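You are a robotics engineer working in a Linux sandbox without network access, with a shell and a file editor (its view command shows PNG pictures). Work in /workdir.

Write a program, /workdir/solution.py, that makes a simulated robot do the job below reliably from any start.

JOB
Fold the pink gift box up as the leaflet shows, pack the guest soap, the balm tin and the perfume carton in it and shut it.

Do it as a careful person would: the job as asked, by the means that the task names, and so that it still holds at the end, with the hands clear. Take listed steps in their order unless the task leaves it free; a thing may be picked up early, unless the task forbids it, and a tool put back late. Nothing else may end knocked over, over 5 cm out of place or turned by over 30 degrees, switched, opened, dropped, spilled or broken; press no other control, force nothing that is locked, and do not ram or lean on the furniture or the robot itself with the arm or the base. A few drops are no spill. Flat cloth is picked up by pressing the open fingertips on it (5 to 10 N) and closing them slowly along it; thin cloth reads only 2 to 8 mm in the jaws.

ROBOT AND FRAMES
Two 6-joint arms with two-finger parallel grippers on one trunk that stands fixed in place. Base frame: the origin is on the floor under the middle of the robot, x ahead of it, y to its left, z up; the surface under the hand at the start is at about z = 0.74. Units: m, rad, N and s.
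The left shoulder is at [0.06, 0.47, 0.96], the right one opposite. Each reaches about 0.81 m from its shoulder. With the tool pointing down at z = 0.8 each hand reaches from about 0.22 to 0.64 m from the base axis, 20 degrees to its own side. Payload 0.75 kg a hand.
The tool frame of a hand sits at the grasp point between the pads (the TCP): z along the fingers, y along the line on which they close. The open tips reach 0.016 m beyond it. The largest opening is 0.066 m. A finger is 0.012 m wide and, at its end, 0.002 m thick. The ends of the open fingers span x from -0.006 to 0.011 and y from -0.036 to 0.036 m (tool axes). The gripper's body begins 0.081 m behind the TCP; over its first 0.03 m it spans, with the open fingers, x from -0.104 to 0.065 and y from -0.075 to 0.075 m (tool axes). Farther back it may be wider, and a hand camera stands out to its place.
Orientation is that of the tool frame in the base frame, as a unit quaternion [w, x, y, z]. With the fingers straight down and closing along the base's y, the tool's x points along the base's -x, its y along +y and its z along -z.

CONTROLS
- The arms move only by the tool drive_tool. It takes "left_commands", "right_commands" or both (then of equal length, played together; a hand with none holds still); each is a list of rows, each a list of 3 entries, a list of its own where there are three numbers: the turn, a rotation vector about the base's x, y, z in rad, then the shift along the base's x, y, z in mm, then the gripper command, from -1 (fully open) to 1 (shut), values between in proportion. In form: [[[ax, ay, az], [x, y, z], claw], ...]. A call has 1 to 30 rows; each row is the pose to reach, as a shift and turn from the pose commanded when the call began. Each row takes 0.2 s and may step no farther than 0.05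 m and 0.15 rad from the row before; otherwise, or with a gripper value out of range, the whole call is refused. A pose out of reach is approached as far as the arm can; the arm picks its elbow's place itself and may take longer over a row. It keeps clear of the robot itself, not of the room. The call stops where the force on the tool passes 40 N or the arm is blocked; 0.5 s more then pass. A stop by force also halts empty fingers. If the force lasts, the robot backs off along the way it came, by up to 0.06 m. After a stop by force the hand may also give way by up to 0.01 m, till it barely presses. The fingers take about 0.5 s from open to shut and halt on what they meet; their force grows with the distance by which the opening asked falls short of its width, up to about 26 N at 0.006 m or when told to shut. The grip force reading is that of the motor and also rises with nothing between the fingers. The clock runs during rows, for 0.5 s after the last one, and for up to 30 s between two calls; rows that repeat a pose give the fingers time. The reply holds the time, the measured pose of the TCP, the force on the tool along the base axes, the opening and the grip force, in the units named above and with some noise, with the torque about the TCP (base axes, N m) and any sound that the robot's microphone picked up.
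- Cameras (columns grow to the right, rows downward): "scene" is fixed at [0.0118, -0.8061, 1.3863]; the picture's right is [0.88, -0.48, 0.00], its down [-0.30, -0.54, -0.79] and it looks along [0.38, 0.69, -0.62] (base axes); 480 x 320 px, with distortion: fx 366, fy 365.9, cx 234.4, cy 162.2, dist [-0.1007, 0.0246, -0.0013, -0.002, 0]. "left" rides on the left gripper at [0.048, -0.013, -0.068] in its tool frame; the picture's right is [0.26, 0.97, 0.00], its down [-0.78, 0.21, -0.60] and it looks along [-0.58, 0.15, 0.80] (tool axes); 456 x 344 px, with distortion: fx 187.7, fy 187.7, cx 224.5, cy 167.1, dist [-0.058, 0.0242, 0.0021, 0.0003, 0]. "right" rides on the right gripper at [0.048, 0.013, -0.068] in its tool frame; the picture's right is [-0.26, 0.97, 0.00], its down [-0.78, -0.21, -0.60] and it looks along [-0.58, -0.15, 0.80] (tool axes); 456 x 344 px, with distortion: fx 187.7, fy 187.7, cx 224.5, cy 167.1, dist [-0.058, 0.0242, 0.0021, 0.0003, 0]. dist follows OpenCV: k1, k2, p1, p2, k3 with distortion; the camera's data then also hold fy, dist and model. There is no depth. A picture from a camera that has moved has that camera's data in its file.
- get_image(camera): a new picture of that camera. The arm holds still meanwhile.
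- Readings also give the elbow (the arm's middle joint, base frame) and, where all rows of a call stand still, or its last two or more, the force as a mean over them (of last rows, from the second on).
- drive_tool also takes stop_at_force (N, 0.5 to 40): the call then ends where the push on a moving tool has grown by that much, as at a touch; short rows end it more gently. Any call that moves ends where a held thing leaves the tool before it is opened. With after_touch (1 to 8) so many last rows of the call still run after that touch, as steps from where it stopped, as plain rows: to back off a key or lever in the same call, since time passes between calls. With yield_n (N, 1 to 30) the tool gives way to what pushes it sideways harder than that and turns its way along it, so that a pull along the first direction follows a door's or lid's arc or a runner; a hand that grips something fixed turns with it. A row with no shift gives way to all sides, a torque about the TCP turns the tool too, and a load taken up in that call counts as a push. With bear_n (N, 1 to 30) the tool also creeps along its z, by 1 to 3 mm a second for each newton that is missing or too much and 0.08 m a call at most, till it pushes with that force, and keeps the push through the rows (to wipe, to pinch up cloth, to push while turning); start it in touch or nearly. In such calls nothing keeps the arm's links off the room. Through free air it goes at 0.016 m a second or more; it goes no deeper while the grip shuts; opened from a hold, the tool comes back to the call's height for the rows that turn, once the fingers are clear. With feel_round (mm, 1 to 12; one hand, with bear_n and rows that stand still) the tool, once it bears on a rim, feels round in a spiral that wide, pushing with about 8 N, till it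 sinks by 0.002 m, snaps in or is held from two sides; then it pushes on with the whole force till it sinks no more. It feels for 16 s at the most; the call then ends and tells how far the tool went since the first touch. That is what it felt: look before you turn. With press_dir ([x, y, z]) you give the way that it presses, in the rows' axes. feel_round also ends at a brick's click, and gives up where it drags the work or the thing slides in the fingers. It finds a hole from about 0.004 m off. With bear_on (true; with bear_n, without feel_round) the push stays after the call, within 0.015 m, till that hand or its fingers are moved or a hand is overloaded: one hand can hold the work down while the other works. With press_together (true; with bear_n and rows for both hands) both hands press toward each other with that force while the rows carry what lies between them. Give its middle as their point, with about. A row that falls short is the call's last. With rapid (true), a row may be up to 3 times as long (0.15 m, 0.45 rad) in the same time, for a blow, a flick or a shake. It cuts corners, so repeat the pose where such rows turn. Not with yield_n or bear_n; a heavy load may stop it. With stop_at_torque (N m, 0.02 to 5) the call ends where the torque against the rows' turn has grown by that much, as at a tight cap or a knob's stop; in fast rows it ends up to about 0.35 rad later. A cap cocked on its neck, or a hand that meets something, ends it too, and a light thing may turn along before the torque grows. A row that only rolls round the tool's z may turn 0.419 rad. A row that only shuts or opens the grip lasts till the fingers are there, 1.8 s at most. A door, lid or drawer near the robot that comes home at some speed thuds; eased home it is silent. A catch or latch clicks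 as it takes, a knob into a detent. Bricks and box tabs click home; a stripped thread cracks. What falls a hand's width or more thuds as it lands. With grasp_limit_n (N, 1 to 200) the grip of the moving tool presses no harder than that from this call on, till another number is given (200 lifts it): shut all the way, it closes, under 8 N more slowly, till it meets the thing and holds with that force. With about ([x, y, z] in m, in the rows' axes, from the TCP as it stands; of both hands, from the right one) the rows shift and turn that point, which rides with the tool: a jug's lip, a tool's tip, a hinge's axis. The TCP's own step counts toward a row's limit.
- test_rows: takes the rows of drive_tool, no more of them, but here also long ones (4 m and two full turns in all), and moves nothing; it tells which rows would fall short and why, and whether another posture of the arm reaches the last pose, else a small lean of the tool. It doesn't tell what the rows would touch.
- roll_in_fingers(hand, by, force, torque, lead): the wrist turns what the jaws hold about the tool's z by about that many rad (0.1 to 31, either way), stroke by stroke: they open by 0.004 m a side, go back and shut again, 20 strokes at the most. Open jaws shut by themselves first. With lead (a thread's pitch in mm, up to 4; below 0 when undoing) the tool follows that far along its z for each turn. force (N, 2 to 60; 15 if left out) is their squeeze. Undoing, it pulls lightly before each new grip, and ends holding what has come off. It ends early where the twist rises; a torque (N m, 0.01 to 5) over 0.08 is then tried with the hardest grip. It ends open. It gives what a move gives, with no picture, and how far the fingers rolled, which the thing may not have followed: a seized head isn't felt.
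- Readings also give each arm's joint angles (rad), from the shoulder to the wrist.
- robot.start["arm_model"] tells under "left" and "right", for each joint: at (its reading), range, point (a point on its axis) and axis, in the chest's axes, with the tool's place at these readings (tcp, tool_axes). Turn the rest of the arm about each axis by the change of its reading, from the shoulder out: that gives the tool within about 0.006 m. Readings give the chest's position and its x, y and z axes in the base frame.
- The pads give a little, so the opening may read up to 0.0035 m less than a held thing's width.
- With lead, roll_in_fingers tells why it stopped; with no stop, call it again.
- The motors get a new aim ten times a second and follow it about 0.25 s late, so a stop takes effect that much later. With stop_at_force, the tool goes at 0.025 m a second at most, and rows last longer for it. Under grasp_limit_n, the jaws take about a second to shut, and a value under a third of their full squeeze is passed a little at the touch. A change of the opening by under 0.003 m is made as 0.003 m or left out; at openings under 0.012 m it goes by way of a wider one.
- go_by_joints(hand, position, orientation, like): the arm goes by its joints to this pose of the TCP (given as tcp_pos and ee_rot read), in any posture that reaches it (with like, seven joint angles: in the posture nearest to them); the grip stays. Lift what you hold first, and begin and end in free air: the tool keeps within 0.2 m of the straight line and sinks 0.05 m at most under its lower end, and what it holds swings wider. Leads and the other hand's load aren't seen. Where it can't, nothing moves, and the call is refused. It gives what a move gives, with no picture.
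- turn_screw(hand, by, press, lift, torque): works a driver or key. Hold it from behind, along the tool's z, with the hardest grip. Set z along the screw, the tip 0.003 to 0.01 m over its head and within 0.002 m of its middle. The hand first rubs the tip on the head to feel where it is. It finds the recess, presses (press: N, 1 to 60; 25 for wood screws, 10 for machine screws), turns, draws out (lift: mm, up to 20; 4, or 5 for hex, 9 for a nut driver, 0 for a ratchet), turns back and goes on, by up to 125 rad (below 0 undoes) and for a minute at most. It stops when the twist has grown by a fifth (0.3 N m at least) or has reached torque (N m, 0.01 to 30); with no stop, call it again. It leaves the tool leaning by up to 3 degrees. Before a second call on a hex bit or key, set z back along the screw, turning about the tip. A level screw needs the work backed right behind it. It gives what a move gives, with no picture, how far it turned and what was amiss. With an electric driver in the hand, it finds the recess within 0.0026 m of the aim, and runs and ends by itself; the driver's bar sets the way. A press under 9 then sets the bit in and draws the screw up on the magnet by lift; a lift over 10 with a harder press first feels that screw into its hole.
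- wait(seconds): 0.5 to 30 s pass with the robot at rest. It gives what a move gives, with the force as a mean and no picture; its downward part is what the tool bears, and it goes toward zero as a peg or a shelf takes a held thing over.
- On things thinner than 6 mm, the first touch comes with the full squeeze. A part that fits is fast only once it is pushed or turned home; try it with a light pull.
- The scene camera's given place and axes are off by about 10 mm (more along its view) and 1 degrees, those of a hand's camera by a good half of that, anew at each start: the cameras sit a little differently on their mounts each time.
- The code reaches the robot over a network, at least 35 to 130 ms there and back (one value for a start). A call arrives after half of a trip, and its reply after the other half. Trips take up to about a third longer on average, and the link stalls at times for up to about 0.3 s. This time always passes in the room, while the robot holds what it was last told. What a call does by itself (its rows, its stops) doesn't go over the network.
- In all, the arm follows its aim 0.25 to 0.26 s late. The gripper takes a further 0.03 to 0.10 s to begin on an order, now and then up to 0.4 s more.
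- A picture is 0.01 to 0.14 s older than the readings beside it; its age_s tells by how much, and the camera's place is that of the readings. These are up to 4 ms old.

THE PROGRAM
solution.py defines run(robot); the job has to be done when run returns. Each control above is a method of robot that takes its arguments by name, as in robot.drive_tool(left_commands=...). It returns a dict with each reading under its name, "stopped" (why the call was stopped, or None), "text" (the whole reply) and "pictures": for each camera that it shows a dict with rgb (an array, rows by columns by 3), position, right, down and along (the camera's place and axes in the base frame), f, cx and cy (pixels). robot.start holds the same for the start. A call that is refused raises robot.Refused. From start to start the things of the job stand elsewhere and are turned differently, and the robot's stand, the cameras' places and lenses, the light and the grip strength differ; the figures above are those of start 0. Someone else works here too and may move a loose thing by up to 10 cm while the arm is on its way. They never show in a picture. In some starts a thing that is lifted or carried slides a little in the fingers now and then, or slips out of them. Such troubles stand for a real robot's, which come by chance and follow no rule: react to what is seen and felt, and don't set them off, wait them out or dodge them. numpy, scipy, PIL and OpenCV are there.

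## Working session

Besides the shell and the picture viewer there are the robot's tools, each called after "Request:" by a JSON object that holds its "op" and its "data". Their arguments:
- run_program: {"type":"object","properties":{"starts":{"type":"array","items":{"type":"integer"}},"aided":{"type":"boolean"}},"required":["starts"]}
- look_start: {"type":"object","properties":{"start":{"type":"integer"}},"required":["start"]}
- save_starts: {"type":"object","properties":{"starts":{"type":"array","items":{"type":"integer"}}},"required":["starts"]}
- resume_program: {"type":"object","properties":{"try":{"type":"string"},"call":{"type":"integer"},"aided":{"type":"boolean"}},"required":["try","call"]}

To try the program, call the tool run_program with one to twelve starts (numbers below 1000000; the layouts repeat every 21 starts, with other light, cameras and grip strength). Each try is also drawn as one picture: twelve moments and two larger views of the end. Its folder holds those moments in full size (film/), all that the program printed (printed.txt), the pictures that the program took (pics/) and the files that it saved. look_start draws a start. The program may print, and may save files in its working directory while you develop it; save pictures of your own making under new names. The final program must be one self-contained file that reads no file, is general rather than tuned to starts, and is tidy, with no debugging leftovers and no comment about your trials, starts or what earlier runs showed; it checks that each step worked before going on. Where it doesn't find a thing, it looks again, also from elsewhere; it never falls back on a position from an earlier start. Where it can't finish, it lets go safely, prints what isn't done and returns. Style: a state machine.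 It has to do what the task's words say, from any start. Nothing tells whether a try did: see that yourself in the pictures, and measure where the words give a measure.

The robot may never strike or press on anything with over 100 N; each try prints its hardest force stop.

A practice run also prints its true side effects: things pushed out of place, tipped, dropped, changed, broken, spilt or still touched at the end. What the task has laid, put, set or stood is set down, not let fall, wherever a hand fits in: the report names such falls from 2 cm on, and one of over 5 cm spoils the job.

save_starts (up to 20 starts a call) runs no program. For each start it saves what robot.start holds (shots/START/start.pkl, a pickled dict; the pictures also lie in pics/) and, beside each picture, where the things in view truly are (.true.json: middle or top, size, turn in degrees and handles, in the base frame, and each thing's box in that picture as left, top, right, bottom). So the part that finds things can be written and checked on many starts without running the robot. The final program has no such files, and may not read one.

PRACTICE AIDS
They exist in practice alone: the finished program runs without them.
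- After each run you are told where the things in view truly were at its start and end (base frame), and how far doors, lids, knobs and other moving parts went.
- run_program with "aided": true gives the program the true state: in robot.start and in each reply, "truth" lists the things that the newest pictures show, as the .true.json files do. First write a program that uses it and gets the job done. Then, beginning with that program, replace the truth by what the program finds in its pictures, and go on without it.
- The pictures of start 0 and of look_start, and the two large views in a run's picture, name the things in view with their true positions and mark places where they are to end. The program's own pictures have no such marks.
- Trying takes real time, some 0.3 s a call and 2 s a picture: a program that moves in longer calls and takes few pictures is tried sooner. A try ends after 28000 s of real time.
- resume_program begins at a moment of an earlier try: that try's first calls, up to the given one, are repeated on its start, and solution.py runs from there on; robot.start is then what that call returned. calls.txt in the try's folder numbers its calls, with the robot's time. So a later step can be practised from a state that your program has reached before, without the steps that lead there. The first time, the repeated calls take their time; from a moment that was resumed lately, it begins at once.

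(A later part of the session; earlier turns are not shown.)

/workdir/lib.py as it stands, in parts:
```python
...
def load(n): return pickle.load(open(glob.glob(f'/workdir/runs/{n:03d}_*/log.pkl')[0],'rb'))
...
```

```bash
cd /workdir && cat dev/ops.py dev/e8.py
```

```text
HAND={1:'right',-1:'left'}
UP=V(0,0,1)
def cs(a): return np.cos(np.radians(a)),np.sin(np.radians(a))
class Ops:
    def __init__(o,g): o.g=g; o.look(); o.quiet=False
    def look(o): o.c,o.B,o.yaw=o.g.box()
    def W(o,s,p,ori,w=0,F=(0,0,0),fin=0):
        """p tip in box mm; ori=(az,tilt,roll,lat) in box frame, roll mirrored by hand; fin +1 leading, -1 trailing finger"""
        az,t,r,lat=(*ori,0)[:4]; R=o.B@aim(az,t,r*s)@Ry(lat)
        tip=V(2.5-5*np.sign(lat),s*fin*(w/2+1),16.5)/1000; o.tip=tip
        return (o.c+o.B@V(*p)/1000-R@tip,R,claw(w),o.B@V(*F))
    def go(o,s,way,step=0.02,tag=None,**k):
        r=o.g.go(step=step,**{HAND[s]:way},**k)
        if tag and not o.quiet: o.g.show(tag,HAND[s],tip=o.tip,frame=(o.c,o.B,0))
        if not r and 'held thing' in (o.g.last['stopped'] or ''): return o.go(s,way[-1] if isinstance(way,list) else way,step,tag,**k)
        if not r: raise SystemExit
    def tipat(o,s):
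        p,R=o.g.arm[HAND[s]].pose(); return (o.B.T@(p+R@o.tip-o.c))*1000
    def up(o,s,dz):
        p,R=o.g.arm[HAND[s]].goal(); o.go(s,[(p,R),(p+V(0,0,dz/1000),R)])
    def away(o,s):
        p,R=o.g.arm[HAND[s]].goal(); o.go(s,[(p,R),(V(p[0],p[1],max(p[2],0.84)),R),(V(0.33,-s*0.25,0.87),aim(90*s,15,90*s))],0.03); o.look()
    def hold(o,s,p,az,tilt=30,f=25):
        ori=(az,tilt,90); W=lambda z,f=0:o.W(s,(*p,z),ori,F=(0,0,-f))
        o.go(s,W(75)); o.go(s,[W(4),W(4,f)],0.012)
    def drag(o,c,yaw):
        o.look(); c0=o.c.copy(); y0=o.yaw; way={}
        for s in(1,-1):
            R=aim(75*s,25,90*s); P=lambda t:c0+(c-c0)*t+Rz(y0+(yaw-y0)*t)@V(s*0.075,0,0.004)-R@V(0,0,0.016)
            o.g.go(**{HAND[s]:(P(0)+V(0,0,0.03),R,1)})
            way[HAND[s]]=[(P(0),R,1),(P(0),R,1,V(0,0,-7))]+[(P(t),R,1,V(0,0,-7)+4.5*unit(P(t)-P(t-0.01))) for t in np.linspace(0,1,11)]+[(P(1),R,1,V(0,0,-7)),(P(1),R,1),(P(1)+V(0,0,0.05),R,1)]
        o.g.go(step=0.01,**way); o.g.show('drag'); o.look()
    def prise(o,s,h,az,depth,lat=0,stages=((6,22),(14,26)),S=8,N=20):
        d=V(*cs(az),0)
        for k,(inset,lift) in enumerate(stages):
            w=min(depth+inset+8,66); A=lambda z,t,w,n=0:o.W(s,V(*h,z)+inset*d,(az,t,90,lat),w,(0,0,-n),1)
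            shut=lambda x:(x[0],x[1],1,x[3]); t0=np.degrees(2.8/(depth+inset))
            o.go(s,[A(70,t0,w),A(20,t0,w)][k>0:]); o.go(s,[A(3,t0,w),A(3,t0,w,N)],0.008)
            x=shut(A(3,t0,depth+inset-1,N)); o.go(s,[x]*4,0.002,'shut',opt=dict(grasp_limit_n=S))
            w1=max(o.g.arm[HAND[s]].w*1000,depth)
            o.go(s,[shut(A(3,t,w1,N)) for t in np.linspace(t0,t0-lift,8)],0.01,'lift')
            o.go(s,[shut(A(3,t0-5,w1,N))]); w=min(66,w1+7); o.go(s,[A(3,t0-5,w,N)]*3+[A(3,t0-5,w),A(25,t0,w)],opt=dict(grasp_limit_n=200)); o.look()
        o.g.show('prised'); o.go(s,[A(70,t0,w),o.W(s,V(*h,70)-(depth+10)*d,(az,42,90),60,fin=-1)])
    def rim(o,s,h,az,depth,am,w=60,te=25,lat=0,ex=0,rr=0.7):
        d=-V(*cs(az),0); W=lambda r,z,fr=0,fz=0,t=42:o.W(s,V(*h,z)+r*d,(az,t,90,lat),w,fr*d+fz*UP,-1)
        def arc(a,f):
            c,n=cs(a); r=depth*rr; return W(r*c+2*n,1.5+r*n-2*c,-f*n,f*c,np.interp(a,[0,50,110],[42,42,te]))
        o.go(s,[W(depth+6,15)]); o.go(s,[W(depth+4,0),W(depth+4,0,0,-2),W(depth-10,0,-3,-1)],0.005,'push')
        way=[arc(a,1.5+a/60+np.interp(a,[130,145],[0,ex])) for a in np.linspace(20,am,14)]
        o.go(s,way,0.008); o.g.show('to%d'%am,HAND[s],tip=o.tip,frame=(o.c,o.B,0))
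        o.go(s,[x[:3] for x in way[::-1]][:-2]+[W(depth+10,70)],0.015); o.g.show('off')
    def ear(o,s,sx,e,al,bm):
        def W(b,w,al=80,rho=22,r=41):
            c,n=cs(al); u=V(c,0,n); nn=V(-n,0,c)
            cb,sb=cs(b); d=V(0,e,0)*cb+nn*sb
            return o.W(s,V(sx,1,1)*(V(86.5,e*53.3,1.5)+rho*u+r*d),(90+90*sx,min(90-al,12),s*sx*e*(90-b)),w)
        o.go(s,[W(0,30,al,65),W(0,30,al)]); o.go(s,[W(0,0,al)]*3+[W(0,0)],tag='pinch',opt=dict(grasp_limit_n=20))
        o.go(s,[W(b,0) for b in np.linspace(0,bm,10)],0.012,'ear%d'%bm)
        br=0.57*(bm-15)
        o.go(s,[W(b,0) for b in np.linspace(bm,br,5)])
        o.go(s,[W(br,24)]*3+[W(br,24,rho=70)],opt=dict(grasp_limit_n=200)); o.g.show('off'); o.look()
    def carry(o,s,sx,al,c,yaw):
        cc,n=cs(al); W=lambda rho,w,dz=0:o.W(s,V(sx*(86.5+rho*cc),20,1.5+rho*n+dz),(90+90*sx,6,90),w)
        o.go(s,[W(70,30),W(22,30)]); o.go(s,[W(22,0)]*3,tag='pinch'); way=[]; c0=o.c;y0=o.yaw
        for t in np.linspace(0,1,12): o.c=c0+(c-c0)*t; o.B=Rz(y0+(yaw-y0)*t); way.append(W(22,0,3))
        o.go(s,way+[W(22,0)],tag='carry'); o.go(s,[W(22,30)]*3+[W(70,30)]); o.g.show('carried'); o.look()
    def settle(o,s,w,n=2,tol=1.5,gain=0.8,tag=None):
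        a=o.g.arm[HAND[s]]
        for k in range(n):
            if np.linalg.norm(a.pose()[0]-a.goal()[0])<tol/1000: break
            a.qi=a.qi+gain*(a.qd-a.q); o.go(s,[w])
        if tag and not o.quiet: o.g.show(tag,HAND[s],tip=o.tip,frame=(o.c,o.B,0))
    def brace(o,s,sx,z,w,f=0):
        R=o.B@Ry(-sx*6)@aim(-90,27,0); o.tip=V(5,0,16.5)/1000; o.tip[1]=-np.sign(R[:,1]@o.B[:,0])*sx*(w/2+1)/1000
        return (o.c+o.B@V(sx*44,14,z)/1000-R@o.tip,R,claw(w),V(0,0,-f))
    def land(o,s,sx): o.go(s,[o.brace(s,sx,75,66)]); o.go(s,[o.brace(s,sx,4,66),o.brace(s,sx,4,66,25)],0.012,'land')
    def draw(o,s,sx): o.go(s,[o.brace(s,sx,4,w,25) for w in np.linspace(66,39,8)]+[o.brace(s,sx,4,39,25)],tag='draw')
    def leave(o,s,sx): o.go(s,[o.brace(s,sx,4,39),o.brace(s,sx,7,44),o.brace(s,sx,8,52),o.brace(s,sx,8,60),o.brace(s,sx,75,60)],tag='let')
    def roll(o,s,r=29):
        def push(a,f): c,n=cs(a); N=V(0,n,c); return o.W(s,V(0,-56.5-r*c,1.5+r*n)-2.5*N,(90,np.interp(a,[20,80],[50,58]),90),64,f*N,-1)
        def fold(ph,za,cl,F,L=24):
            c,n=cs(ph); c1,n1=cs(min(ph,0)); A=V(0,-59,za); B=V(0,-56.5+6.7*c1+L*c+(2+cl)*n,42.8-6.7*n1-L*n+(2+cl)*c); d=B-A
            return o.W(s,A,(90,max(np.degrees(np.arctan2(d[2],d[1])),0),90),np.linalg.norm(d)-2,F,-1)
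        def nip(a,w,L=32,f=0,b=76):
            c,n=cs(a); c2,n2=cs(a+b); return o.W(s,V(-40,-56.5-41.3*c-L*c2,1.5+41.3*n+L*n2),(90,90-a*0.8-b,90),w,f*V(0,n,c))
        o.hold(-s,(25,36),-90,44)
        o.go(s,[nip(0,30,70),nip(0,30)]); o.go(s,[nip(0,0)]*4+[nip(a,0,f=3) for a in(10,20,30,38)],0.01,'nip')
        o.go(s,[nip(14,0)]+[nip(14,30)]*3+[nip(14,30,60),o.W(s,(0,-150,45),(90,50,90),64,fin=-1),o.W(s,(0,-135,10),(90,50,90),64,fin=-1)],tag='back')
        o.up(-s,70); o.look(); o.land(-s,1)
        o.go(s,[o.W(s,(0,-115,2),(90,50,90),64,fin=-1),o.W(s,(0,-100,2),(90,50,90),64,fin=-1),o.W(s,(0,-88,3),(90,50,90),64,(0,2,0),fin=-1),push(22,3),push(40,4),push(55,4.5)],0.008,'p55'); o.draw(-s,1)
        o.go(s,[push(60,4.5),push(75,5),push(88,6.5)],0.008,'p88')
        if o.g.truth['front wall']['now']<70 and type(o.g.r).__name__!='Fake': return
        o.go(s,[fold(-22,30,10,(0,5.5,0),20)]*2,0.005,'over'); o.go(s,[fold(-22,30,0,(0,4,-12),20)]*2,0.005,'press')
        o.leave(-s,1); o.land(-s,-1); o.go(s,[fold(-22,30,8,(0,5.5,0),20)]*2,0.005,'ease'); o.draw(-s,-1)
        o.go(s,[fold(-12,30,0,(0,4,-3)),fold(5,28,0,(0,1,-10))],0.005,'f5'); o.leave(-s,-1); o.away(-s); o.tuck(s)
    def tuck(o,s):
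        def fold(ph,za,cl,F,L=24):
            c,n=cs(ph); c1,n1=cs(min(ph,0)); A=V(0,-59,za); B=V(0,-56.5+6.7*c1+L*c+(2+cl)*n,42.8-6.7*n1-L*n+(2+cl)*c); d=B-A
            return o.W(s,A,(90,max(np.degrees(np.arctan2(d[2],d[1])),0),90),np.linalg.norm(d)-2,F,-1)
        for ph,za,f in ((22,24,11),(40,21,12),(60,20,12),(75,18,12)): o.go(s,[fold(ph,za,0,(0,0,-f))]*2,0.004,tag='f%d'%ph)
        o.go(s,[o.W(s,(0,-50,13),(90,0,90),0)]*5,tag='pinch'); o.go(s,[o.W(s,(0,-50,12),(90,0,90),0,(0,0,-6))]*2,tag='seat')
        o.go(s,[o.W(s,(0,-50,13),(90,0,90),30)]*3+[o.W(s,(0,-50,90),(90,0,90),30)],tag='open'); o.look()
    def lidpt(o,b,l,L,out=2.5):
        c,n=cs(b); c2,n2=cs(b+l); N=V(0,-n2,c2); return V(0,56.5+41*c+L*c2,1.5+41*n+L*n2)-out*N,N
    def back(o,s):
        def wall(a,w,z=24,f=0): c,n=cs(a); return o.W(-s,(0,-58+5*c-z*n,5*n+z*c),(90,3+a,90),w,(0,0,-f))
        def push(a,L=45): p,N=o.lidpt(a,8,L); return o.W(s,p,(-90,np.interp(a,[0,30],[50,55]),90),0,1.5*N)
        o.go(-s,[wall(0,34,75),wall(0,34)]); o.go(-s,[wall(0,0)]*4+[wall(8,0),wall(16,0)],0.005,'tilt')
        o.go(s,[o.W(s,(0,250,50),(-90,50,90),0),o.W(s,(0,230,12),(-90,50,90),0),o.W(s,(0,170,14),(-90,50,90),0)],tag='under')
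        o.go(-s,[wall(8,0),wall(0,0),wall(0,0,f=10)],0.005,'down')
        o.go(s,[push(15,75),push(30,60)]+[push(a) for a in(45,60,75,90)],0.012,'bw90')
        o.go(s,[push(a)[:3] for a in(75,60,45,25)]+[o.W(s,(0,230,60),(-90,50,90),0)],tag='off')
        o.go(-s,[wall(0,0)]+[wall(0,34)]*3+[wall(0,34,75)],tag='open')
    def span(o,s,A,B,F=(0,0,0)):
        d=B-A; return o.W(s,A,(90*s,np.degrees(np.arctan2(d[2],s*d[1])),90),np.hypot(d[1],d[2])-2,F,-1)
    def shut(o,s):
        def lead(b,l,t,w=62,f=2,L=56): p,N=o.lidpt(b,l,L); return o.W(s,p,(-90,t,90),w,f*V(0,N[1],max(N[2],0)),1)
        P=lambda y,z,F=(0,0,0):o.W(-s,(0,y,z),(90,68,0),30,F)
        Q=lambda p,F=(0,0,0):o.W(-s,p,(90,60,90),0,F)
        def flap(l,fl,f=0,out=2.5,r=19): c,n=cs(90+l+fl); N=V(0,-n,c); return Q(o.lidpt(90,l,103.2,0)[0]+r*V(0,c,n)-out*N,f*N)
        def both(a,b,tag,step=0.004): o.g.go(step=step,**{HAND[s]:a,HAND[-s]:b}); strad(70); print('   ',o.tipat(s).round(1),end=''); Q((0,0,0)); o.g.show(tag,'right',tip=o.tip,frame=(o.c,o.B,0))
        def strad(l,F=(0,0,0)): return o.span(s,V(x,59.5,np.interp(l,[65,90],[32,20])),o.lidpt(90,l,L)[0]+V(x,0,0),F)
        T=lambda n:o.g.truth.get(n,{}).get('now') or 60
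        o.go(-s,[P(-41,75)]); o.go(-s,[P(-41,48),P(-41,48,(0,0,-16))],0.01,'hold')
        o.go(s,[lead(20,0,55,0,0)]); o.go(s,[lead(45,3,55,30,1),lead(60,5,55,46,1.4),lead(75,6,58,56,1.4),lead(90,8,60,62,1.6),lead(90,25,60),lead(90,50,46)],0.008,'l48')
        o.go(s,[lead(90,51,46,f=0)],tag='set')
        o.go(-s,[P(-41,48),P(-43,52),P(-80,53),Q((0,-95,80))],0.01,'let')
        for k in range(2):
            o.look(); lead(90,50,46,o.g.arm[HAND[s]].w*1000); x,y,z=o.tipat(s); L=np.hypot(y-56.5,z-42.5); print('L',L)
            if k==0: o.go(s,[strad(64)]*2,0.005,'l64')
        o.g.pic('right'); o.g.pic('left'); o.g.pic('scene')
        l=T('lid')+T('back wall')-90 if type(o.g.r).__name__!='Fake' else 64
        o.go(-s,[flap(l,62,0,10),flap(l,62)],0.005,'touch')
        both([strad(64,(0,-f,0)) for f in(0,0,1,2,3)],[flap(l,78,4),flap(l,95,5),flap(l,112,5)],'flap')
        both([strad(64+(79-l)*t,(0,-3,-t)) for t in np.linspace(0,1,9)],[flap(a,112,5) for a in np.linspace(l,77,9)],'in',0.1)
        both([strad(84,(0,-3,-5))]*2+[strad(86,(0,-1,-5)),strad(88,(0,0,-5))],[Q((0,-48,47),(0,3,0)),Q((0,-56,50)),Q((0,-70,58))],'let')
        o.go(-s,[Q((0,-110,80))]); o.go(s,[strad(90,(0,0,-6))],0.005,'press')
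        o.go(s,[strad(90,(0,0,0)),strad(82,(0,0,0))],0.002,'ease')
        o.up(s,90); o.g.show('free'); o.away(s); o.away(-s); o.g.r.wait(seconds=20); o.g.pic('scene'); o.g.show('end')
def main(g,robot):
    setup(g,ST(g)); o=Ops(g); o.drag(V(0.342,0,0.74),-84); o.quiet=True
    if type(robot).__name__=='Fake': robot.put(0.335,0,-90)
    for s in (1,-1):
        o.away(-s); az=90+90*s
        o.prise(s,(82.3*s,152),az,32.7,lat=-25); o.hold(-s,(-24*s,116),az+180,38); o.rim(s,(82.3*s,152),az,32.7,178,w=40,lat=-15,ex=2); o.away(-s)
        o.prise(s,(86.5*s,0),az,41.3); o.hold(-s,(-42*s,0),az+180,36); o.rim(s,(86.5*s,0),az,41.3,141)
        al=g.truth[HAND[s]+' side']['now']
        if al<50: return
        o.ear(s,s,-1,al,150); o.ear(s,s,1,al,160)
    o.away(1); o.quiet=False; o.carry(-1,-1,al,V(0.37,-0.02,0.74),0)
    if type(robot).__name__=='Fake': robot.put(0.37,-0.02,0)
    o.away(-1); o.quiet=True; o.prise(1,(0,-104.5),90,38)
    o.go(1,o.W(1,(0,-160,20),(90,42,90),50,fin=-1))
    o.hold(-1,(0,-66),-90,40); o.rim(1,(0,-97.8),90,44.7,50,w=50,te=42); o.rim(1,(0,-97.8),90,44.7,155,w=0,te=42,rr=0.52,ex=3); o.up(-1,70); o.look()
    o.quiet=False; o.roll(1)
    if type(robot).__name__!='Fake' and g.truth['inner wall']['now']<80: return
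    o.quiet=True; o.away(1); o.prise(-1,(0,200.7),-90,32.3); o.hold(1,(0,120),90,40); o.rim(-1,(0,200.7),-90,32.3,178,w=40,ex=3); o.up(1,70); o.look()
    o.quiet=False; o.back(-1); o.up(1,70); o.look(); o.shut(-1)
```

```bash
cd /workdir && cat dev/vis.py outline.py fing.py hid.py lib.py mk.sh t.py dev/main.py dev/e9.py
```

```text
class Cam:
    def __init__(s,d):
        s.rgb=d['rgb']; s.p=np.array(d['position'],float)
        u,_,vt=np.linalg.svd(np.array([d['right'],d['down'],d['along']],float).T); s.R=u@vt
        s.f=V(d['f'],d.get('fy',d['f'])); s.c=V(d['cx'],d['cy']); s.k=np.array(d.get('dist',np.zeros(5)),float)
        s.h,s.w=s.rgb.shape[:2]
    def pix(s,Xc):
        z=np.maximum(Xc[...,2],1e-4); x=Xc[...,0]/z; y=Xc[...,1]/z; r2=np.minimum(x*x+y*y,4.)
        k1,k2,p1,p2,k3=s.k; m=1+r2*(k1+r2*(k2+r2*k3))
        return np.stack([x*m+2*p1*x*y+p2*(r2+2*x*x),y*m+p1*(r2+2*y*y)+2*p2*x*y],-1)*s.f+s.c
    def proj(s,X): return s.pix((np.asarray(X,float)-s.p)@s.R)
    def ray(s,uv):
        K=np.array([[s.f[0],0,s.c[0]],[0,s.f[1],s.c[1]],[0,0,1]])
        n=cv2.undistortPointsIter(np.asarray(uv,float).reshape(-1,1,2),K,s.k,None,None,(3,30,1e-9)).reshape(-1,2)
        return np.c_[n,np.ones(len(n))]@s.R.T
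    def hit(s,uv,z):
        d=s.ray(uv); return s.p+d*((z-s.p[2])/d[:,2])[:,None]
from lib import *
from scipy.optimize import least_squares
from scipy.ndimage import map_coordinates, gaussian_filter
from scipy.sparse import lil_matrix
# right half, counter-clockwise from the tab side
H=np.array([(31,-143),(33,-146),(63,-146),(65,-143),(82,-143),(82,-97.8),(86.5,-97.8),(86.5,-56.5),(89,-53.5),(89,-105),(117,-105),(126,-88),(126,-53.5),(128,-53.5),(128,53.5),(126,53.5),(126,84),(117,100),(89,100),(89,53.5),(86.5,56.5),(86.5,97.5),(82,97.5),(82,102),(97,109),(108,122),(116,143),(116,183),(82,195),(82,200.7),(76,200.7),(66,232.5)],float)
S=np.array([(30,-50),(30,-46),(65,-46),(65,-50)],float)
T=2.6
def segs(H,S):
    m=V(-1,1); P=np.vstack([H,(H*m)[::-1]]); out=[(P[i],P[(i+1)%len(P)]) for i in range(len(P))]
    for Q in (S,(S*m)[::-1]): out+=[(Q[i],Q[(i+1)%4]) for i in range(4)]
    return np.array(out)
def samples(sp=3.):
    E=segs(H,S); I=[];U=[]
    for i,(a,b) in enumerate(E):
        l=np.linalg.norm(b-a)
        if l<2.9: continue
        n=max(1,int((l-2)/sp)); 
        for k in range(n): I.append(i);U.append((1+(l-2)*(k+.5)/n)/l)
    return np.array(I),np.array(U)
def pts(E,I,U):
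    a=E[I,0];b=E[I,1]; X=a+(b-a)*U[:,None]; t=(b-a)/np.linalg.norm(b-a,axis=1)[:,None]
    return np.c_[X,np.full(len(X),T)]/1000,np.c_[t,0*U]
def measure(cam,R,p,E,I,U,rng):
    X,t=pts(E,I,U); Xc=(X-p)@R; u=cam.pix(Xc); u2=cam.pix((X+t*1e-3-p)@R); d=u2-u; d/=np.linalg.norm(d,axis=1)[:,None]+1e-9
    n3=np.c_[t[:,1],-t[:,0],0*U]; u3=cam.pix((X+n3*1e-3-p)@R)-u; n=np.c_[d[:,1],-d[:,0]]; n*=np.sign((n*u3).sum(1))[:,None]
    s=np.arange(-rng-2,rng+2.01,0.5); Q=u[:,None]+s[None,:,None]*n[:,None]
    ok=(Xc[:,2]>0.02)&(Q[...,0].min(1)>1)&(Q[...,1].min(1)>1)&(Q[...,0].max(1)<cam.w-2)&(Q[...,1].max(1)<cam.h-2)
    pr=map_coordinates(cam.ch,[Q[...,1],Q[...,0]],order=1,mode='nearest'); br=map_coordinates(cam.br,[Q[...,1],Q[...,0]],order=1,mode='nearest')
    gr=pr[:,:-2]-pr[:,2:]; k=np.argmax(gr[:,2:-2],1)+2; ar=np.arange(len(k))
    g0,g1,g2=gr[ar,k-1],gr[ar,k],gr[ar,k+1]; off=s[k+1]+0.5*np.clip(0.5*(g0-g2)/(g0-2*g1+g2-1e-9),-1,1)
    facing=((p-X)*n3).sum(1)>0
    ok&=(g1>5)&((np.median(br[:,-3:],axis=1)>50))&(pr[:,:3].mean(1)>25)&(np.abs(off)<rng)
    return ok,u+off[:,None]*n,n,facing
def prep(d):
    cam=Cam(d); f=cam.rgb.astype(float); cam.ch=gaussian_filter(f[...,0]-0.5*f[...,1]-0.2*f[...,2],0.6); cam.br=f.max(2); return cam
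def fitpose(cam,R,p,E,ranges=(25,16,10,6,4,3,2,2)):
    I,U=samples()
    for rng in ranges:
        ok,q,n,fc=measure(cam,R,p,E,I,U,rng); X,_=pts(E,I,U); X=X[ok];q=q[ok];n=n[ok]
        if ok.sum()<30: return None
        f=lambda v:np.r_[((cam.pix((X-p-v[3:])@(rot(v[:3])@R))-q)*n).sum(1),v[:3]*rng*4,v[3:]*rng*20]
        r=least_squares(f,np.zeros(6),loss='cauchy',f_scale=rng/4,x_scale=[1,1,1,.2,.2,.2]); R=rot(r.x[:3])@R;p=p+r.x[3:]
    e=r.fun[:-6]; return R,p,(np.abs(e)<0.7).sum(),len(e),np.median(np.abs(e))
if __name__=='__main__':
    c=V(0.335,-0.02,0.74);B=Rz(-82)
    views=[]
    for run in (5,6):
        L=load(run)
        for l in L[:(99 if run==5 else 24)]:
            for h,d in l['r']['pictures'].items():
                cam=prep(d); R=B.T@cam.R;p=B.T@(cam.p-c)
                o=fitpose(cam,R,p,segs(H,S))
                if o is None: print(h,'none'); continue
                print(run,h,o[2:],np.degrees(rvec(B@o[0]@R.T@B.T)),B@(o[1]-p)*1000)
                if o[2]>80 and o[2]>0.4*o[3]: views.append([cam,o[0],o[1],h,l])
    pickle.dump([(v[1],v[2],v[3],v[4]) for v in views],open('views.pkl','wb'))
    ims=[]
    for cam,R,p,h,l in views:
        cam.R=R;cam.p=p; im=rect(cam,V(0,0,0),np.eye(3),T/1000,res=3); ims.append(im.astype(float))
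    A=np.array(ims); W=(A.max(3)>60)*np.array([1/np.linalg.norm(v[2])**3 for v in views])[:,None,None]
    M=((A*W[...,None]).sum(0)/(W.sum(0)[...,None]+1e-9)).astype(np.uint8).copy()
    for a,b in segs(H,S): 
        if a[0]>0: cv2.circle(M,(int((a[0]+140)*3),int((250-a[1])*3)),2,(0,255,0),-1)
    cv2.imwrite('view/a.png',M)
from lib import *
from scipy.optimize import least_squares
from scipy.ndimage import map_coordinates, gaussian_filter
from scipy.sparse import lil_matrix
D=[]
for st in range(21):
    L0=pickle.load(open(f'shots/{st}/start.pkl','rb'))
    for h in('left','right'):
        cam=Cam(L0['pictures'][h]); Rt=R_of(L0[h+'_ee_rot']); cam.br=gaussian_filter(cam.rgb.astype(float).mean(2),0.6)
        D.append(dict(st=st,h=h,cam=cam,R=Rt.T@cam.R,p=Rt.T@(cam.p-L0[h+'_tcp_pos'])*1000,w=L0[h+'_width']*1000,x=np.zeros(6)))
def model(M,w,h):
    X=[];T=[];N=[]
    for k,m in zip((1,-1),M.reshape(2,5)):
        s=k*(1 if h=='right' else -1)
        a=V(m[0],s*w/2,m[2]); b=V(m[1],s*w/2,m[2]); c=V(m[1],s*(w/2+2),m[2])
        for t in np.arange(2,40,3.): d=V(-m[3],0,-1); X.append(a+t*d);T.append(d);N.append(V(-1,0,0))
        for t in np.linspace(.2,.8,6): X.append(a+V(10,0,0)*t);T.append(V(1,0,0));N.append(V(0,0,1))
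        for t in np.arange(2,30,2.5)+2: d=V(.27,s*m[4],-1); X.append(c+t*d);T.append(d);N.append(V(1,s,0))
    return np.array(X),np.array(T),np.array(N)
def pj(d,x,X): return d['cam'].pix((X-d['p']-x[3:])@(rot(np.radians(x[:3]))@d['R']))
def meas(d,m,rng):
    X,T,N=model(m,d['w'],d['h']); u=pj(d,d['x'],X); t=pj(d,d['x'],X+.1*T)-u; n=np.c_[t[:,1],-t[:,0]]; n/=np.linalg.norm(n,axis=1)[:,None]; n*=np.sign((n*(pj(d,d['x'],X+.1*N)-u)).sum(1))[:,None]
    s=np.arange(-rng-2,rng+2.01,0.5); Q=u[:,None]+s[None,:,None]*n[:,None]; pr=map_coordinates(d['cam'].br,[Q[...,1],Q[...,0]],order=1,mode='nearest')
    gr=pr[:,2:]-pr[:,:-2]; sc=gr[:,2:-2]/(pr[:,:-6]+10); k=np.argmax(sc,1)+2; ar=np.arange(len(k))
    for _ in range(3): k=np.clip(k+np.argmax(np.c_[gr[ar,k-1],gr[ar,k],gr[ar,k+1]],1)-1,1,gr.shape[1]-2)
    g0,g1,g2=gr[ar,k-1],gr[ar,k],gr[ar,k+1]; off=s[k+1]+0.5*np.clip(0.5*(g0-g2)/(g0-2*g1+g2-1e-9),-1,1)
    d['o']=(g1>8,u+off[:,None]*n,n)
def res(d,x,m):
    ok,q,n=d['o']; return np.r_[((pj(d,x,model(m,d['w'],d['h'])[0])-q)*n).sum(1)*ok,x[:3]/0.5*.3,x[3:]/3.5*.3]
m=np.tile(V(-2.5,7,17,.17,.25),2)
for rngs in ((22,14,8,4,3),(4,2),(2,)):
    for d in D:
        for rng in rngs: meas(d,m,rng); d['x']=least_squares(lambda x:res(d,x,m)*np.r_[np.ones(62),np.ones(3)*rng*3,np.ones(3)],d['x'],loss='soft_l1',f_scale=rng/5).x
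    n=68; S=lil_matrix((n*len(D),10+6*len(D))); S[:,:10]=1
    for i in range(len(D)): S[n*i:n*i+n,10+6*i:16+6*i]=1
    def rob(e): e[:62]=np.sign(e[:62])*np.sqrt(2*.3**2*(np.sqrt(1+(e[:62]/.3)**2)-1)); return e
    r=least_squares(lambda v:np.concatenate([rob(res(d,v[10+6*i:16+6*i],v[:10])) for i,d in enumerate(D)]),np.r_[m,np.ravel([d['x'] for d in D])],jac_sparsity=S,x_scale='jac',max_nfev=25)
    m=r.x[:10]
    for i,d in enumerate(D): d['x']=r.x[10+6*i:16+6*i]
    print(m,np.median(np.abs(r.fun)))
for h in('left','right'):
    A=np.array([d['x'] for d in D if d['h']==h]); print(h,A.mean(0),A.std(0))
for d in D:
    if d['st'] in(4,7,13): print(d['st'],d['h'],d['x'][:3],d['p']+d['x'][3:],pickle.load(open(f"cal{d['st']}.pkl",'rb'))[d['h']][2]*1000)
print(np.median([res(d,d['x'],m)[:62] for d in D if d['h']=='left'],0).round(1))

views=pickle.load(open('views.pkl','rb')); ix=[0,1,3,4,5,6]
for st in (4,13,7):
    L0=pickle.load(open(f'shots/{st}/start.pkl','rb')); cal={}
    for d in D:
        if d['st']!=st: continue
        h=d['h']; K=Kin(L0['arm_model'][h],V(0,0,0.96)); vs=[v for v in views if v['st']==st and v['h']==h]
        def f(x):
            out=[]
            for v in vs:
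                p,R,_,_=K.fk(np.array(v['go']['r'][h+'_joint angles'])[ix]+x[:6]); Rm=R@rot(np.radians(x[6:9]))@d['R']; pm=p+R@(d['p']+x[9:])/1000
                Rc=v['B']@v['R']; pc=v['B']@v['p']+v['c']; out.append(np.r_[np.degrees(rvec(Rc@Rm.T))*2,(pc+Rc[:,2]*.15-pm-Rm[:,2]*.15)*1000])
            return np.r_[np.ravel(out),res(d,x[6:],m)*3]
        r=least_squares(f,np.r_[np.zeros(6),d['x']],loss='soft_l1',x_scale='jac'); x=r.x
        print(st,h,np.degrees(x[:6]).round(2),x[6:].round(1),np.median(np.abs(r.fun[:-68].reshape(-1,6)),0).round(2))
        cal[h]=(x[:6],rot(np.radians(x[6:9]))@d['R'],(d['p']+x[9:])/1000)
    pickle.dump(cal,open(f'cal{st}.pkl','wb'))
from lib import *
from scipy.optimize import least_squares
np.set_printoptions(precision=1,suppress=True,linewidth=200)
ix=[0,1,3,4,5,6]
views=pickle.load(open('views.pkl','rb'))
MOUNT={}
for st in (4,13,7):
    L0=pickle.load(open(f'shots/{st}/start.pkl','rb'))
    for h in('right','left'):
        K=Kin(L0['arm_model'][h],V(0,0,0.96)); d=L0['pictures'][h]; cam=Cam(d); Rt=R_of(L0[h+'_ee_rot']); mR=Rt.T@cam.R; mp=Rt.T@(cam.p-L0[h+'_tcp_pos'])
        vs=[v for v in views if v['st']==st and v['h']==h]; D=[]
        for v in vs:
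            q=np.array(v['go']['r'][h+'_joint angles'])[ix]; qp=np.array(v['prev']['r'][h+'_joint angles'])[ix]
            p,R,J,P=K.fk(q); r=lambda X,j: np.cross(X-P[j],V(0,0,-1))@J[3:,j]
            com=p+R@V(-0.008,0,-0.13)
            G=V(0,r(P[2],1)*0.6+r(P[4],1)*0.8+r(com,1),r(P[4],2)*0.8+r(com,2),r(com,3),r(com,4),r(com,5))
            D.append((q,np.sign(q-qp),G,v['B']@v['R'],v['B']@v['p']+v['c']))
        def res(x,mode):
            out=[]
            for q,s,G,Rc,pc in D:
                dq=x[:6].copy()
                if mode&1: dq+=x[12:18]*s
                if mode&2: dq+=x[18:24]*np.tanh(G/0.004)+x[24:30]*G*5
                p,R,_,_=K.fk(q+dq); Rm=R@rot(x[6:9])@mR; pm=p+R@(mp+x[9:12])
                tip=lambda R_,p_:p_+R_@mR.T@(V(0,0,0.016)-mp)
                out.append(np.r_[np.degrees(rvec(Rc@Rm.T))*2,(tip(Rc,pc)-tip(Rm,pm))*1000])
            return np.r_[np.ravel(out),x*10]
        print(st,h,len(D),'raw rms',np.sqrt((res(np.zeros(30),0)[:-30].reshape(-1,6)**2).mean(0)))
        for mode in (0,1,2,3):
            r=least_squares(res,np.zeros(30),args=(mode,),loss='soft_l1',x_scale=0.01); e=r.fun[:-30].reshape(-1,6)
            print('  ',mode,'mad',np.median(np.abs(e),0)*1.48,'off',np.degrees(r.x[:6]),'mount',np.degrees(r.x[6:9]),r.x[9:12]*1000,*( ['dir',np.degrees(r.x[12:18])] if mode==3 else []),*(['grav',np.degrees(r.x[18:24]),np.degrees(r.x[24:30])] if mode==3 else []))
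for f in ('base','vis'): exec(open(f'/workdir/dev/{f}.py').read())
from mont import mont
import glob, json
def load(n): return pickle.load(open(glob.glob(f'/workdir/runs/{n:03d}_*/log.pkl')[0],'rb'))
def rect(cam,c,B,z=0.7426,res=3,ext=(-140,140,-160,250)):
    xs=np.arange(ext[0],ext[1],1/res); ys=np.arange(ext[3],ext[2],-1/res)
    X,Y=np.meshgrid(xs,ys); P=np.stack([X/1000,Y/1000,0*X],-1)@B.T+V(c[0],c[1],z)
    uv=cam.proj(P).astype(np.float32)
    return cv2.remap(cam.rgb[...,::-1].copy(),uv[...,0],uv[...,1],cv2.INTER_CUBIC)
#!/bin/bash
# usage: mk.sh files... -> solution.py
cat "$@" > /workdir/solution.py; python3 -m py_compile /workdir/solution.py
from lib import *
out={}
for i in range(21):
    S=pickle.load(open(f'shots/{i}/start.pkl','rb'))
    for c in('scene','left','right'):
        cam=Cam(S['pictures'][c]); im=cv2.GaussianBlur(cam.rgb.astype(np.float32),(0,0),.8); r,g,b=im.transpose(2,0,1)
        blue=(b-r>.2*b+6)&(g>r); ref=np.median(im[blue],0); out.setdefault('table',[]).append([ref[0]/ref[1],ref[2]/ref[1],ref[1]/100])
        n=im/ref*V(.78,1,1.27)
        def add(k,px):
            if len(px)>3: m=np.median(px,0); out.setdefault(k,[]).append([m[0]/m[1],m[2]/m[1],m[1]])
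        if c!='scene': add('finger',n[-25:,200:260].reshape(-1,3)) if 0 else None
        for t in json.load(open(f'shots/{i}/pics/000_{c}.true.json'))['things']:
            if t['name'] in('guest soap','balm tin','perfume carton','pink gift box'):
                k=[k for k in t if 'box' in k][0]; l,u,rr,d=np.clip(np.array(t[k]).astype(int),0,999); px=n[u:d,l:rr][~blue[u:d,l:rr]]
                px=px[(px.max(1)>1)] if t['name']!='perfume carton' else px[(px[:,0]>1.3*px[:,1])&(px[:,1]<.7)]
                if len(px)>.35*(d-u)*(rr-l): add(t['name'],px)
for k,v in out.items(): print(k,len(v),'R/G',np.percentile(np.array(v)[:,0],[0,10,50,90,100]).round(2),'B/G',np.percentile(np.array(v)[:,1],[0,10,50,90,100]).round(2),'G',np.percentile(np.array(v)[:,2],[0,10,50,90,100]).round(2))
print([t for t in json.load(open('shots/1/pics/000_scene.true.json'))['things'] if 'pink' not in t['name']])
def run(robot):
    g=resume(robot,FROM) if 'FROM' in globals() and type(robot).__name__!='Fake' else Rig(robot)
    if 'FROM' in globals() and type(robot).__name__=='Fake': setup(g,7); robot.put(0.393,-0.105,3); g.pic('scene'); o=Ops(g); o.away(1); o.away(-1)
    try: main(g,robot)
    finally: g.save()
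FROM='039_start7'
def main(g,robot):
    o=Ops(g); s=1
    o.quiet=False; o.shut(-1)
```

```bash
cd /workdir && ls shots/0 shots/0/pics; python -c "
import json,pickle
t=json.load(open('shots/0/pics/000_scene.true.json'))
print(type(t), t.keys() if isinstance(t,dict) else '')
for x in (t if isinstance(t,list) else t.get('things')): print(x)
s=pickle.load(open('shots/0/start.pkl','rb')); print(s.keys()); print({k:(v if k!='rgb' else v.shape) for k,v in s['pictures']['left'].items()}); print(s['arm_model']['right'])
" 2>&1 | cut -c1-700; cat dry.py at.py mont.py
```

```text
shots/0:
pics
start.pkl

shots/0/pics:
000_left.json
000_left.png
000_left.true.json
000_right.json
000_right.png
000_right.true.json
000_scene.json
000_scene.png
000_scene.true.json
<class 'dict'> dict_keys(['time_s', 'things'])
{'name': 'pink gift box', 'centre': [0.307, -0.2, 0.741], 'size': [0.173, 0.113, 0.003], 'yaw': -121.0, 'tilt': 0, 'foot_top_z': [0.74, 0.743], 'box': [192, 178, 241, 227]}
{'name': 'guest soap', 'centre': [0.366, 0.072, 0.749], 'size': [0.042, 0.066, 0.019], 'yaw': 176.0, 'tilt': 0, 'foot_top_z': [0.74, 0.759], 'box': [186, 131, 204, 149]}
{'name': 'pink gift box inside', 'top': [0.308, -0.201, 0.743], 'size': [0.146, 0.076], 'yaw': -121.0}
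{'name': 'balm tin', 'centre': [0.474, -0.029, 0.749], 'size': [0.044, 0.044, 0.019], 'yaw': 88.0, 'tilt': 0, 'foot_top_z': [0.74, 0.759], 'box': [234, 140, 249, 153]}
{'name': 'perfume carton', 'centre': [0.24, -0.457, 0.75], 'size': [0.034, 0.078, 0.02], 'yaw': -96.0, 'tilt': 0, 'foot_top_z': [0.74, 0.76], 'box': [226, 270, 268, 300]}
{'name': 'pink gift box left front ear', 'centre': [0.294, -0.068, 0.741], 'handles': [[0.273, -0.065, 0.741]], 'moves': 'turns', 'axis': [0.51, 0.86, 0.0], 'pivot': [0.316, -0.08, 0.741], 'now': -0.0, 'shut_open': [90.0, 0.0], 'box': [182, 169, 202, 178]}
{'name': 'pink gift box left side', 'centre': [0.362, -0.108, 0.741], 'moves': 'turns', 'axis': [0.86, -0.51, 0.0], 'pivot': [0.351, -0.126, 0.741], 'now': 0.0, 'shut_open': [90.0, 0.0], 'box': [201, 169, 240, 179]}
{'name': 'pink gift box inner wall', 'centre': [0.2, -0.136, 0.741], 'handles': [[0.189, -0.13, 0.741]], 'moves': 'turns', 'axis': [0.51, 0.86, 0.0], 'pivot': [0.217, -0.146, 0.741], 'now': 0.0, 'shut_open': [90.0, 0.0], 'box': [165, 179, 182, 205]}
{'name': 'pink gift box wall top', 'centre': [0.22, -0.148, 0.741], 'moves': 'turns', 'axis': [0.51, 0.86, 0.0], 'pivot': [0.223, -0.15, 0.741], 'now': -0.0, 'shut_open': [90.0, 0.0], 'box': [176, 179, 185, 210]}
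{'name': 'pink gift box front wall', 'centre': [0.24, -0.16, 0.741], 'moves': 'turns', 'axis': [0.51, 0.86, 0.0], 'pivot': [0.258, -0.171, 0.741], 'now': -0.0, 'shut_open': [90.0, 0.0], 'box': [179, 178, 200, 226]}
{'name': 'pink gift box left back ear', 'centre': [0.427, -0.148, 0.741], 'handles': [[0.437, -0.164, 0.741]], 'moves': 'turns', 'axis': [-0.51, -0.86, 0.0], 'pivot': [0.408, -0.135, 0.741], 'now': 0.0, 'shut_open': [90.0, 0.0], 'box': [239, 170, 257, 179]}
{'name': 'pink gift box right back ear', 'centre': [0.317, -0.331, 0.741], 'handles': [[0.334, -0.336, 0.741]], 'moves': 'turns', 'axis': [-0.51, -0.86, 0.0], 'pivot': [0.297, -0.32, 0.741], 'now': 0.0, 'shut_open': [90.0, 0.0], 'box': [237, 227, 258, 240]}
{'name': 'pink gift box back wall', 'centre': [0.373, -0.24, 0.741], 'moves': 'turns', 'axis': [-0.51, -0.86, 0.0], 'pivot': [0.355, -0.229, 0.741], 'now': -0.0, 'shut_open': [90.0, 0.0], 'box': [239, 179, 257, 227]}
{'name': 'pink gift box right lid wing', 'centre': [0.387, -0.361, 0.741], 'handles': [[0.39, -0.374, 0.741]], 'moves': 'turns', 'axis': [-0.86, 0.51, 0.0], 'pivot': [0.393, -0.347, 0.741], 'now': 0.0, 'shut_open': [90.0, 0.0], 'box': [259, 225, 296, 237]}
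{'name': 'pink gift box right side', 'centre': [0.251, -0.292, 0.741], 'moves': 'turns', 'axis': [-0.86, 0.51, 0.0], 'pivot': [0.262, -0.274, 0.741], 'now': 0.0, 'shut_open': [90.0, 0.0], 'box': [193, 225, 238, 240]}
{'name': 'pink gift box left lid wing', 'centre': [0.486, -0.195, 0.741], 'handles': [[0.5, -0.191, 0.741]], 'moves': 'turns', 'axis': [0.86, -0.51, 0.0], 'pivot': [0.477, -0.206, 0.741], 'now': 0.0, 'shut_open': [90.0, 0.0], 'box': [257, 173, 290, 181]}
dict_keys(['stopped', 'text', 'clock', 'left_tcp_pos', 'left_ee_rot', 'left_wrist_force', 'left_torque', 'left_width', 'left_finger_force', 'left_joint angles', 'left_elbow', 'right_tcp_pos', 'right_ee_rot', 'right_wrist_force', 'right_torque', 'right_width', 'right_finger_force', 'right_joint angles', 'right_elbow', 'chest position', 'chest axes', 'pictures', 'arm_model'])
{'position': array([ 0.2397, -0.0176,  1.012 ]), 'right': array([-0.2508,  0.9678,  0.0185]), 'down': array([0.7823, 0.1914, 0.5928]), 'along': array([ 0.5702,  0.1631, -0.8051]), 'f': 187.7, 'cx': 224.5, 'cy': 167.1, 'fy': 187.7, 'dist': array([-0.058 ,  0.0242,  0.0021,  0.0003,  0.    ]), 'model': 'radial', 'age_s': 0.089, 'rgb': (344, 456, 3)}
{'at': [0.47543, -0.23248, 0.0, 1.84272, 0.0007, 1.54479, 0.47281], 'range': [[-3.05433, 3.05433], [-1.81514, 1.22173], [0.0, 0.0], [0.03491, 3.10669], [-3.05433, 3.05433], [-1.8326, 2.19911], [-3.05433, 3.05433]], 'point': [[0.06, -0.47, -0.0481], [0.06, -0.47, 0.0], [0.06, -0.47, 0.0], [0.0501, -0.4751, 0.3056], [0.2278, -0.3836, 0.2977], [0.3166, -0.3379, 0.2938], [0.3153, -0.3385, 0.1891]], 'axis': [[0.0, 0.0, 1.0], [-0.4577, 0.8891, 0.0], [0.0, 0.0, 0.0], [-0.4577, 0.8891, 0.0], [0.8884, 0.4574, -0.0395], [-0.4577, 0.8891, 0.0007], [-0.0123, -0.0056, -0.9999]], 'slides': [False, False, False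, False, False, False, False], 'tcp': [0.3142, -0.339, 0.0941], 'tool_axes': [[-0.9999, -0.0018, 
import pickle,runpy,sys,copy,os,numpy as np
S=runpy.run_path('/workdir/solution.py'); globals().update({k:v for k,v in S.items() if k[0]!='_'})
class Fake:
    def __init__(s):
        import json,glob
        s.start=pickle.load(open('/workdir/shots/7/start.pkl','rb')); s.T=json.load(open(glob.glob('/workdir/shots/7/pics/*scene.true.json')[0]))['things']; s.start['truth']=s.T
        for t in s.T:
            if t['name'].endswith(' side'): t['now']=70
        s.k={h:Kin(s.start['arm_model'][h],V(0,0,.96)) for h in('left','right')}; s.r=dict(s.start); s.r['stopped']=None; s.r['text']=''
    def put(s,x,y,yaw): b=[t for t in s.T if t['name']=='pink gift box'][0]; b['centre']=[x,y,.741]; b['yaw']=yaw
    def to(s,h,p,R,q=None):
        q,e=s.k[h].ik(p,R,np.array(q or s.r[h+'_joint angles'])[IX]); s.r[h+'_joint angles']=np.insert(q,2,0).tolist(); s.r[h+'_tcp_pos']=p; s.r[h+'_ee_rot']=q_of(R)
    def go_by_joints(s,hand,position,orientation,like): s.to(hand,np.array(position),R_of(orientation),like); return dict(s.r)
    def drive_tool(s,**k):
        for h in s.k:
            p,R=np.array(s.r[h+'_tcp_pos']),R_of(s.r[h+'_ee_rot'])
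            for a,b,g in k.get(h+'_commands',[]): s.to(h,p+np.array(b)/1000,rot(a)@R); s.r[h+'_width']=(1-g)*.033
        return dict(s.r)
    def get_image(s,camera): return dict(s.r)
    def wait(s,seconds): return dict(s.r)
os.chdir('/tmp'); run(Fake())
import sys
exec(open('/workdir/lib.py').read())
n=int(sys.argv[1]); L=load(n); d=glob.glob(f'/workdir/runs/{n:03d}_*')[0]
C={}
for x in open(d+'/calls.txt'):
    x=x.split()
    if x[0].isdigit(): C[x[1]]=x[0]
print(' '.join(f"{C.get('%.1f'%l['r']['clock'])}:{l['tag']}" for l in L if 'tag' in l and 'clock' in l['r']))
import sys, cv2, numpy as np
def mont(files, out, cols=3, scale=1.0, label=True):
    ims=[]
    for f in files:
        im=cv2.imread(f) if isinstance(f,str) else f
        if scale!=1: im=cv2.resize(im,None,fx=scale,fy=scale,interpolation=cv2.INTER_CUBIC if scale>1 else cv2.INTER_AREA)
        if label and isinstance(f,str):
            cv2.putText(im,f[-28:],(3,12),cv2.FONT_HERSHEY_SIMPLEX,0.4,(0,255,255),1)
        ims.append(im)
    h=max(i.shape[0] for i in ims); w=max(i.shape[1] for i in ims)
    rows=(len(ims)+cols-1)//cols
    M=np.zeros((rows*h,cols*w,3),np.uint8)
    for k,i in enumerate(ims):
        r,c=divmod(k,cols); M[r*h:r*h+i.shape[0],c*w:c*w+i.shape[1]]=i
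    cv2.imwrite(out,M)
if __name__=='__main__':
    mont(sys.argv[4:],sys.argv[1],int(sys.argv[2]),float(sys.argv[3]))
```

```bash
cd /workdir && python mont.py view/a.png 4 1.0 $(for i in 0 1 2 3 5 6 8 9 10 11 12 14; do echo shots/$i/pics/000_scene.png; done) && ls runs/043_start7 runs/043_start7/pics runs/010_start7/pics | head -80; cat lay.py
```

```text
runs/043_start7:
calls.txt
film
film.png
log.pkl
pics
printed.txt
solution.py

runs/043_start7/pics:
256_right.json
256_right.png
257_left.json
257_left.png
258_scene.json
258_scene.png
271_scene.json
271_scene.png
from lib import *
ims=[]
for i in range(21):
    S=pickle.load(open(f'shots/{i}/start.pkl','rb')); T={}
    for f in glob.glob(f'shots/{i}/pics/*.true.json'):
        for t in json.load(open(f))['things']: T[t['name']]=t
    cam=Cam(S['pictures']['scene']); k=250
    Y,X=np.meshgrid(np.linspace(.6,-.6,300),np.linspace(.9,0.1,200)); uv=cam.proj(np.stack([X,Y,0*X+.74],-1)).astype(np.float32)
    im=cv2.remap(cam.rgb[...,::-1].copy(),uv[...,0],uv[...,1],cv2.INTER_LINEAR); px=lambda p:(int((.6-p[1])*k),int((.9-p[0])*k))
    for x in(.2,.4,.6): cv2.line(im,px((x,.6)),px((x,-.6)),(0,255,255),1)
    cv2.line(im,px((.1,0)),px((.9,0)),(0,255,255),1); cv2.putText(im,str(i),(3,14),0,.5,(0,255,0),2)
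    for n in('guest soap','balm tin','perfume carton'):
        if n in T: cv2.circle(im,px(T[n]['centre']),4,(0,0,255),-1)
    l=T.get('gift box leaflet'); b=T['pink gift box']
    if l:
        P=[V(*l['centre'][:2])+Rz(l['yaw'])[:2,:2]@V(a*.21,c*.0965) for a,c in((-1,-1),(1,-1),(1,1),(-1,1))]; cv2.polylines(im,[np.array([px(p) for p in P])],True,(0,255,0))
        print(i,b['centre'][:2],b['yaw'],'leaflet',l['yaw'],P[0].round(2),P[1].round(2),[np.round(T[n]['centre'][:2],2).tolist() for n in('guest soap','balm tin','perfume carton') if n in T])
    ims.append(im)
ims+=[0*im]*4; cv2.imwrite('view/a.png',np.vstack([np.hstack(ims[i:i+5]) for i in range(0,25,5)]))ls: cannot access 'runs/010_start7/pics': No such file or directory
```

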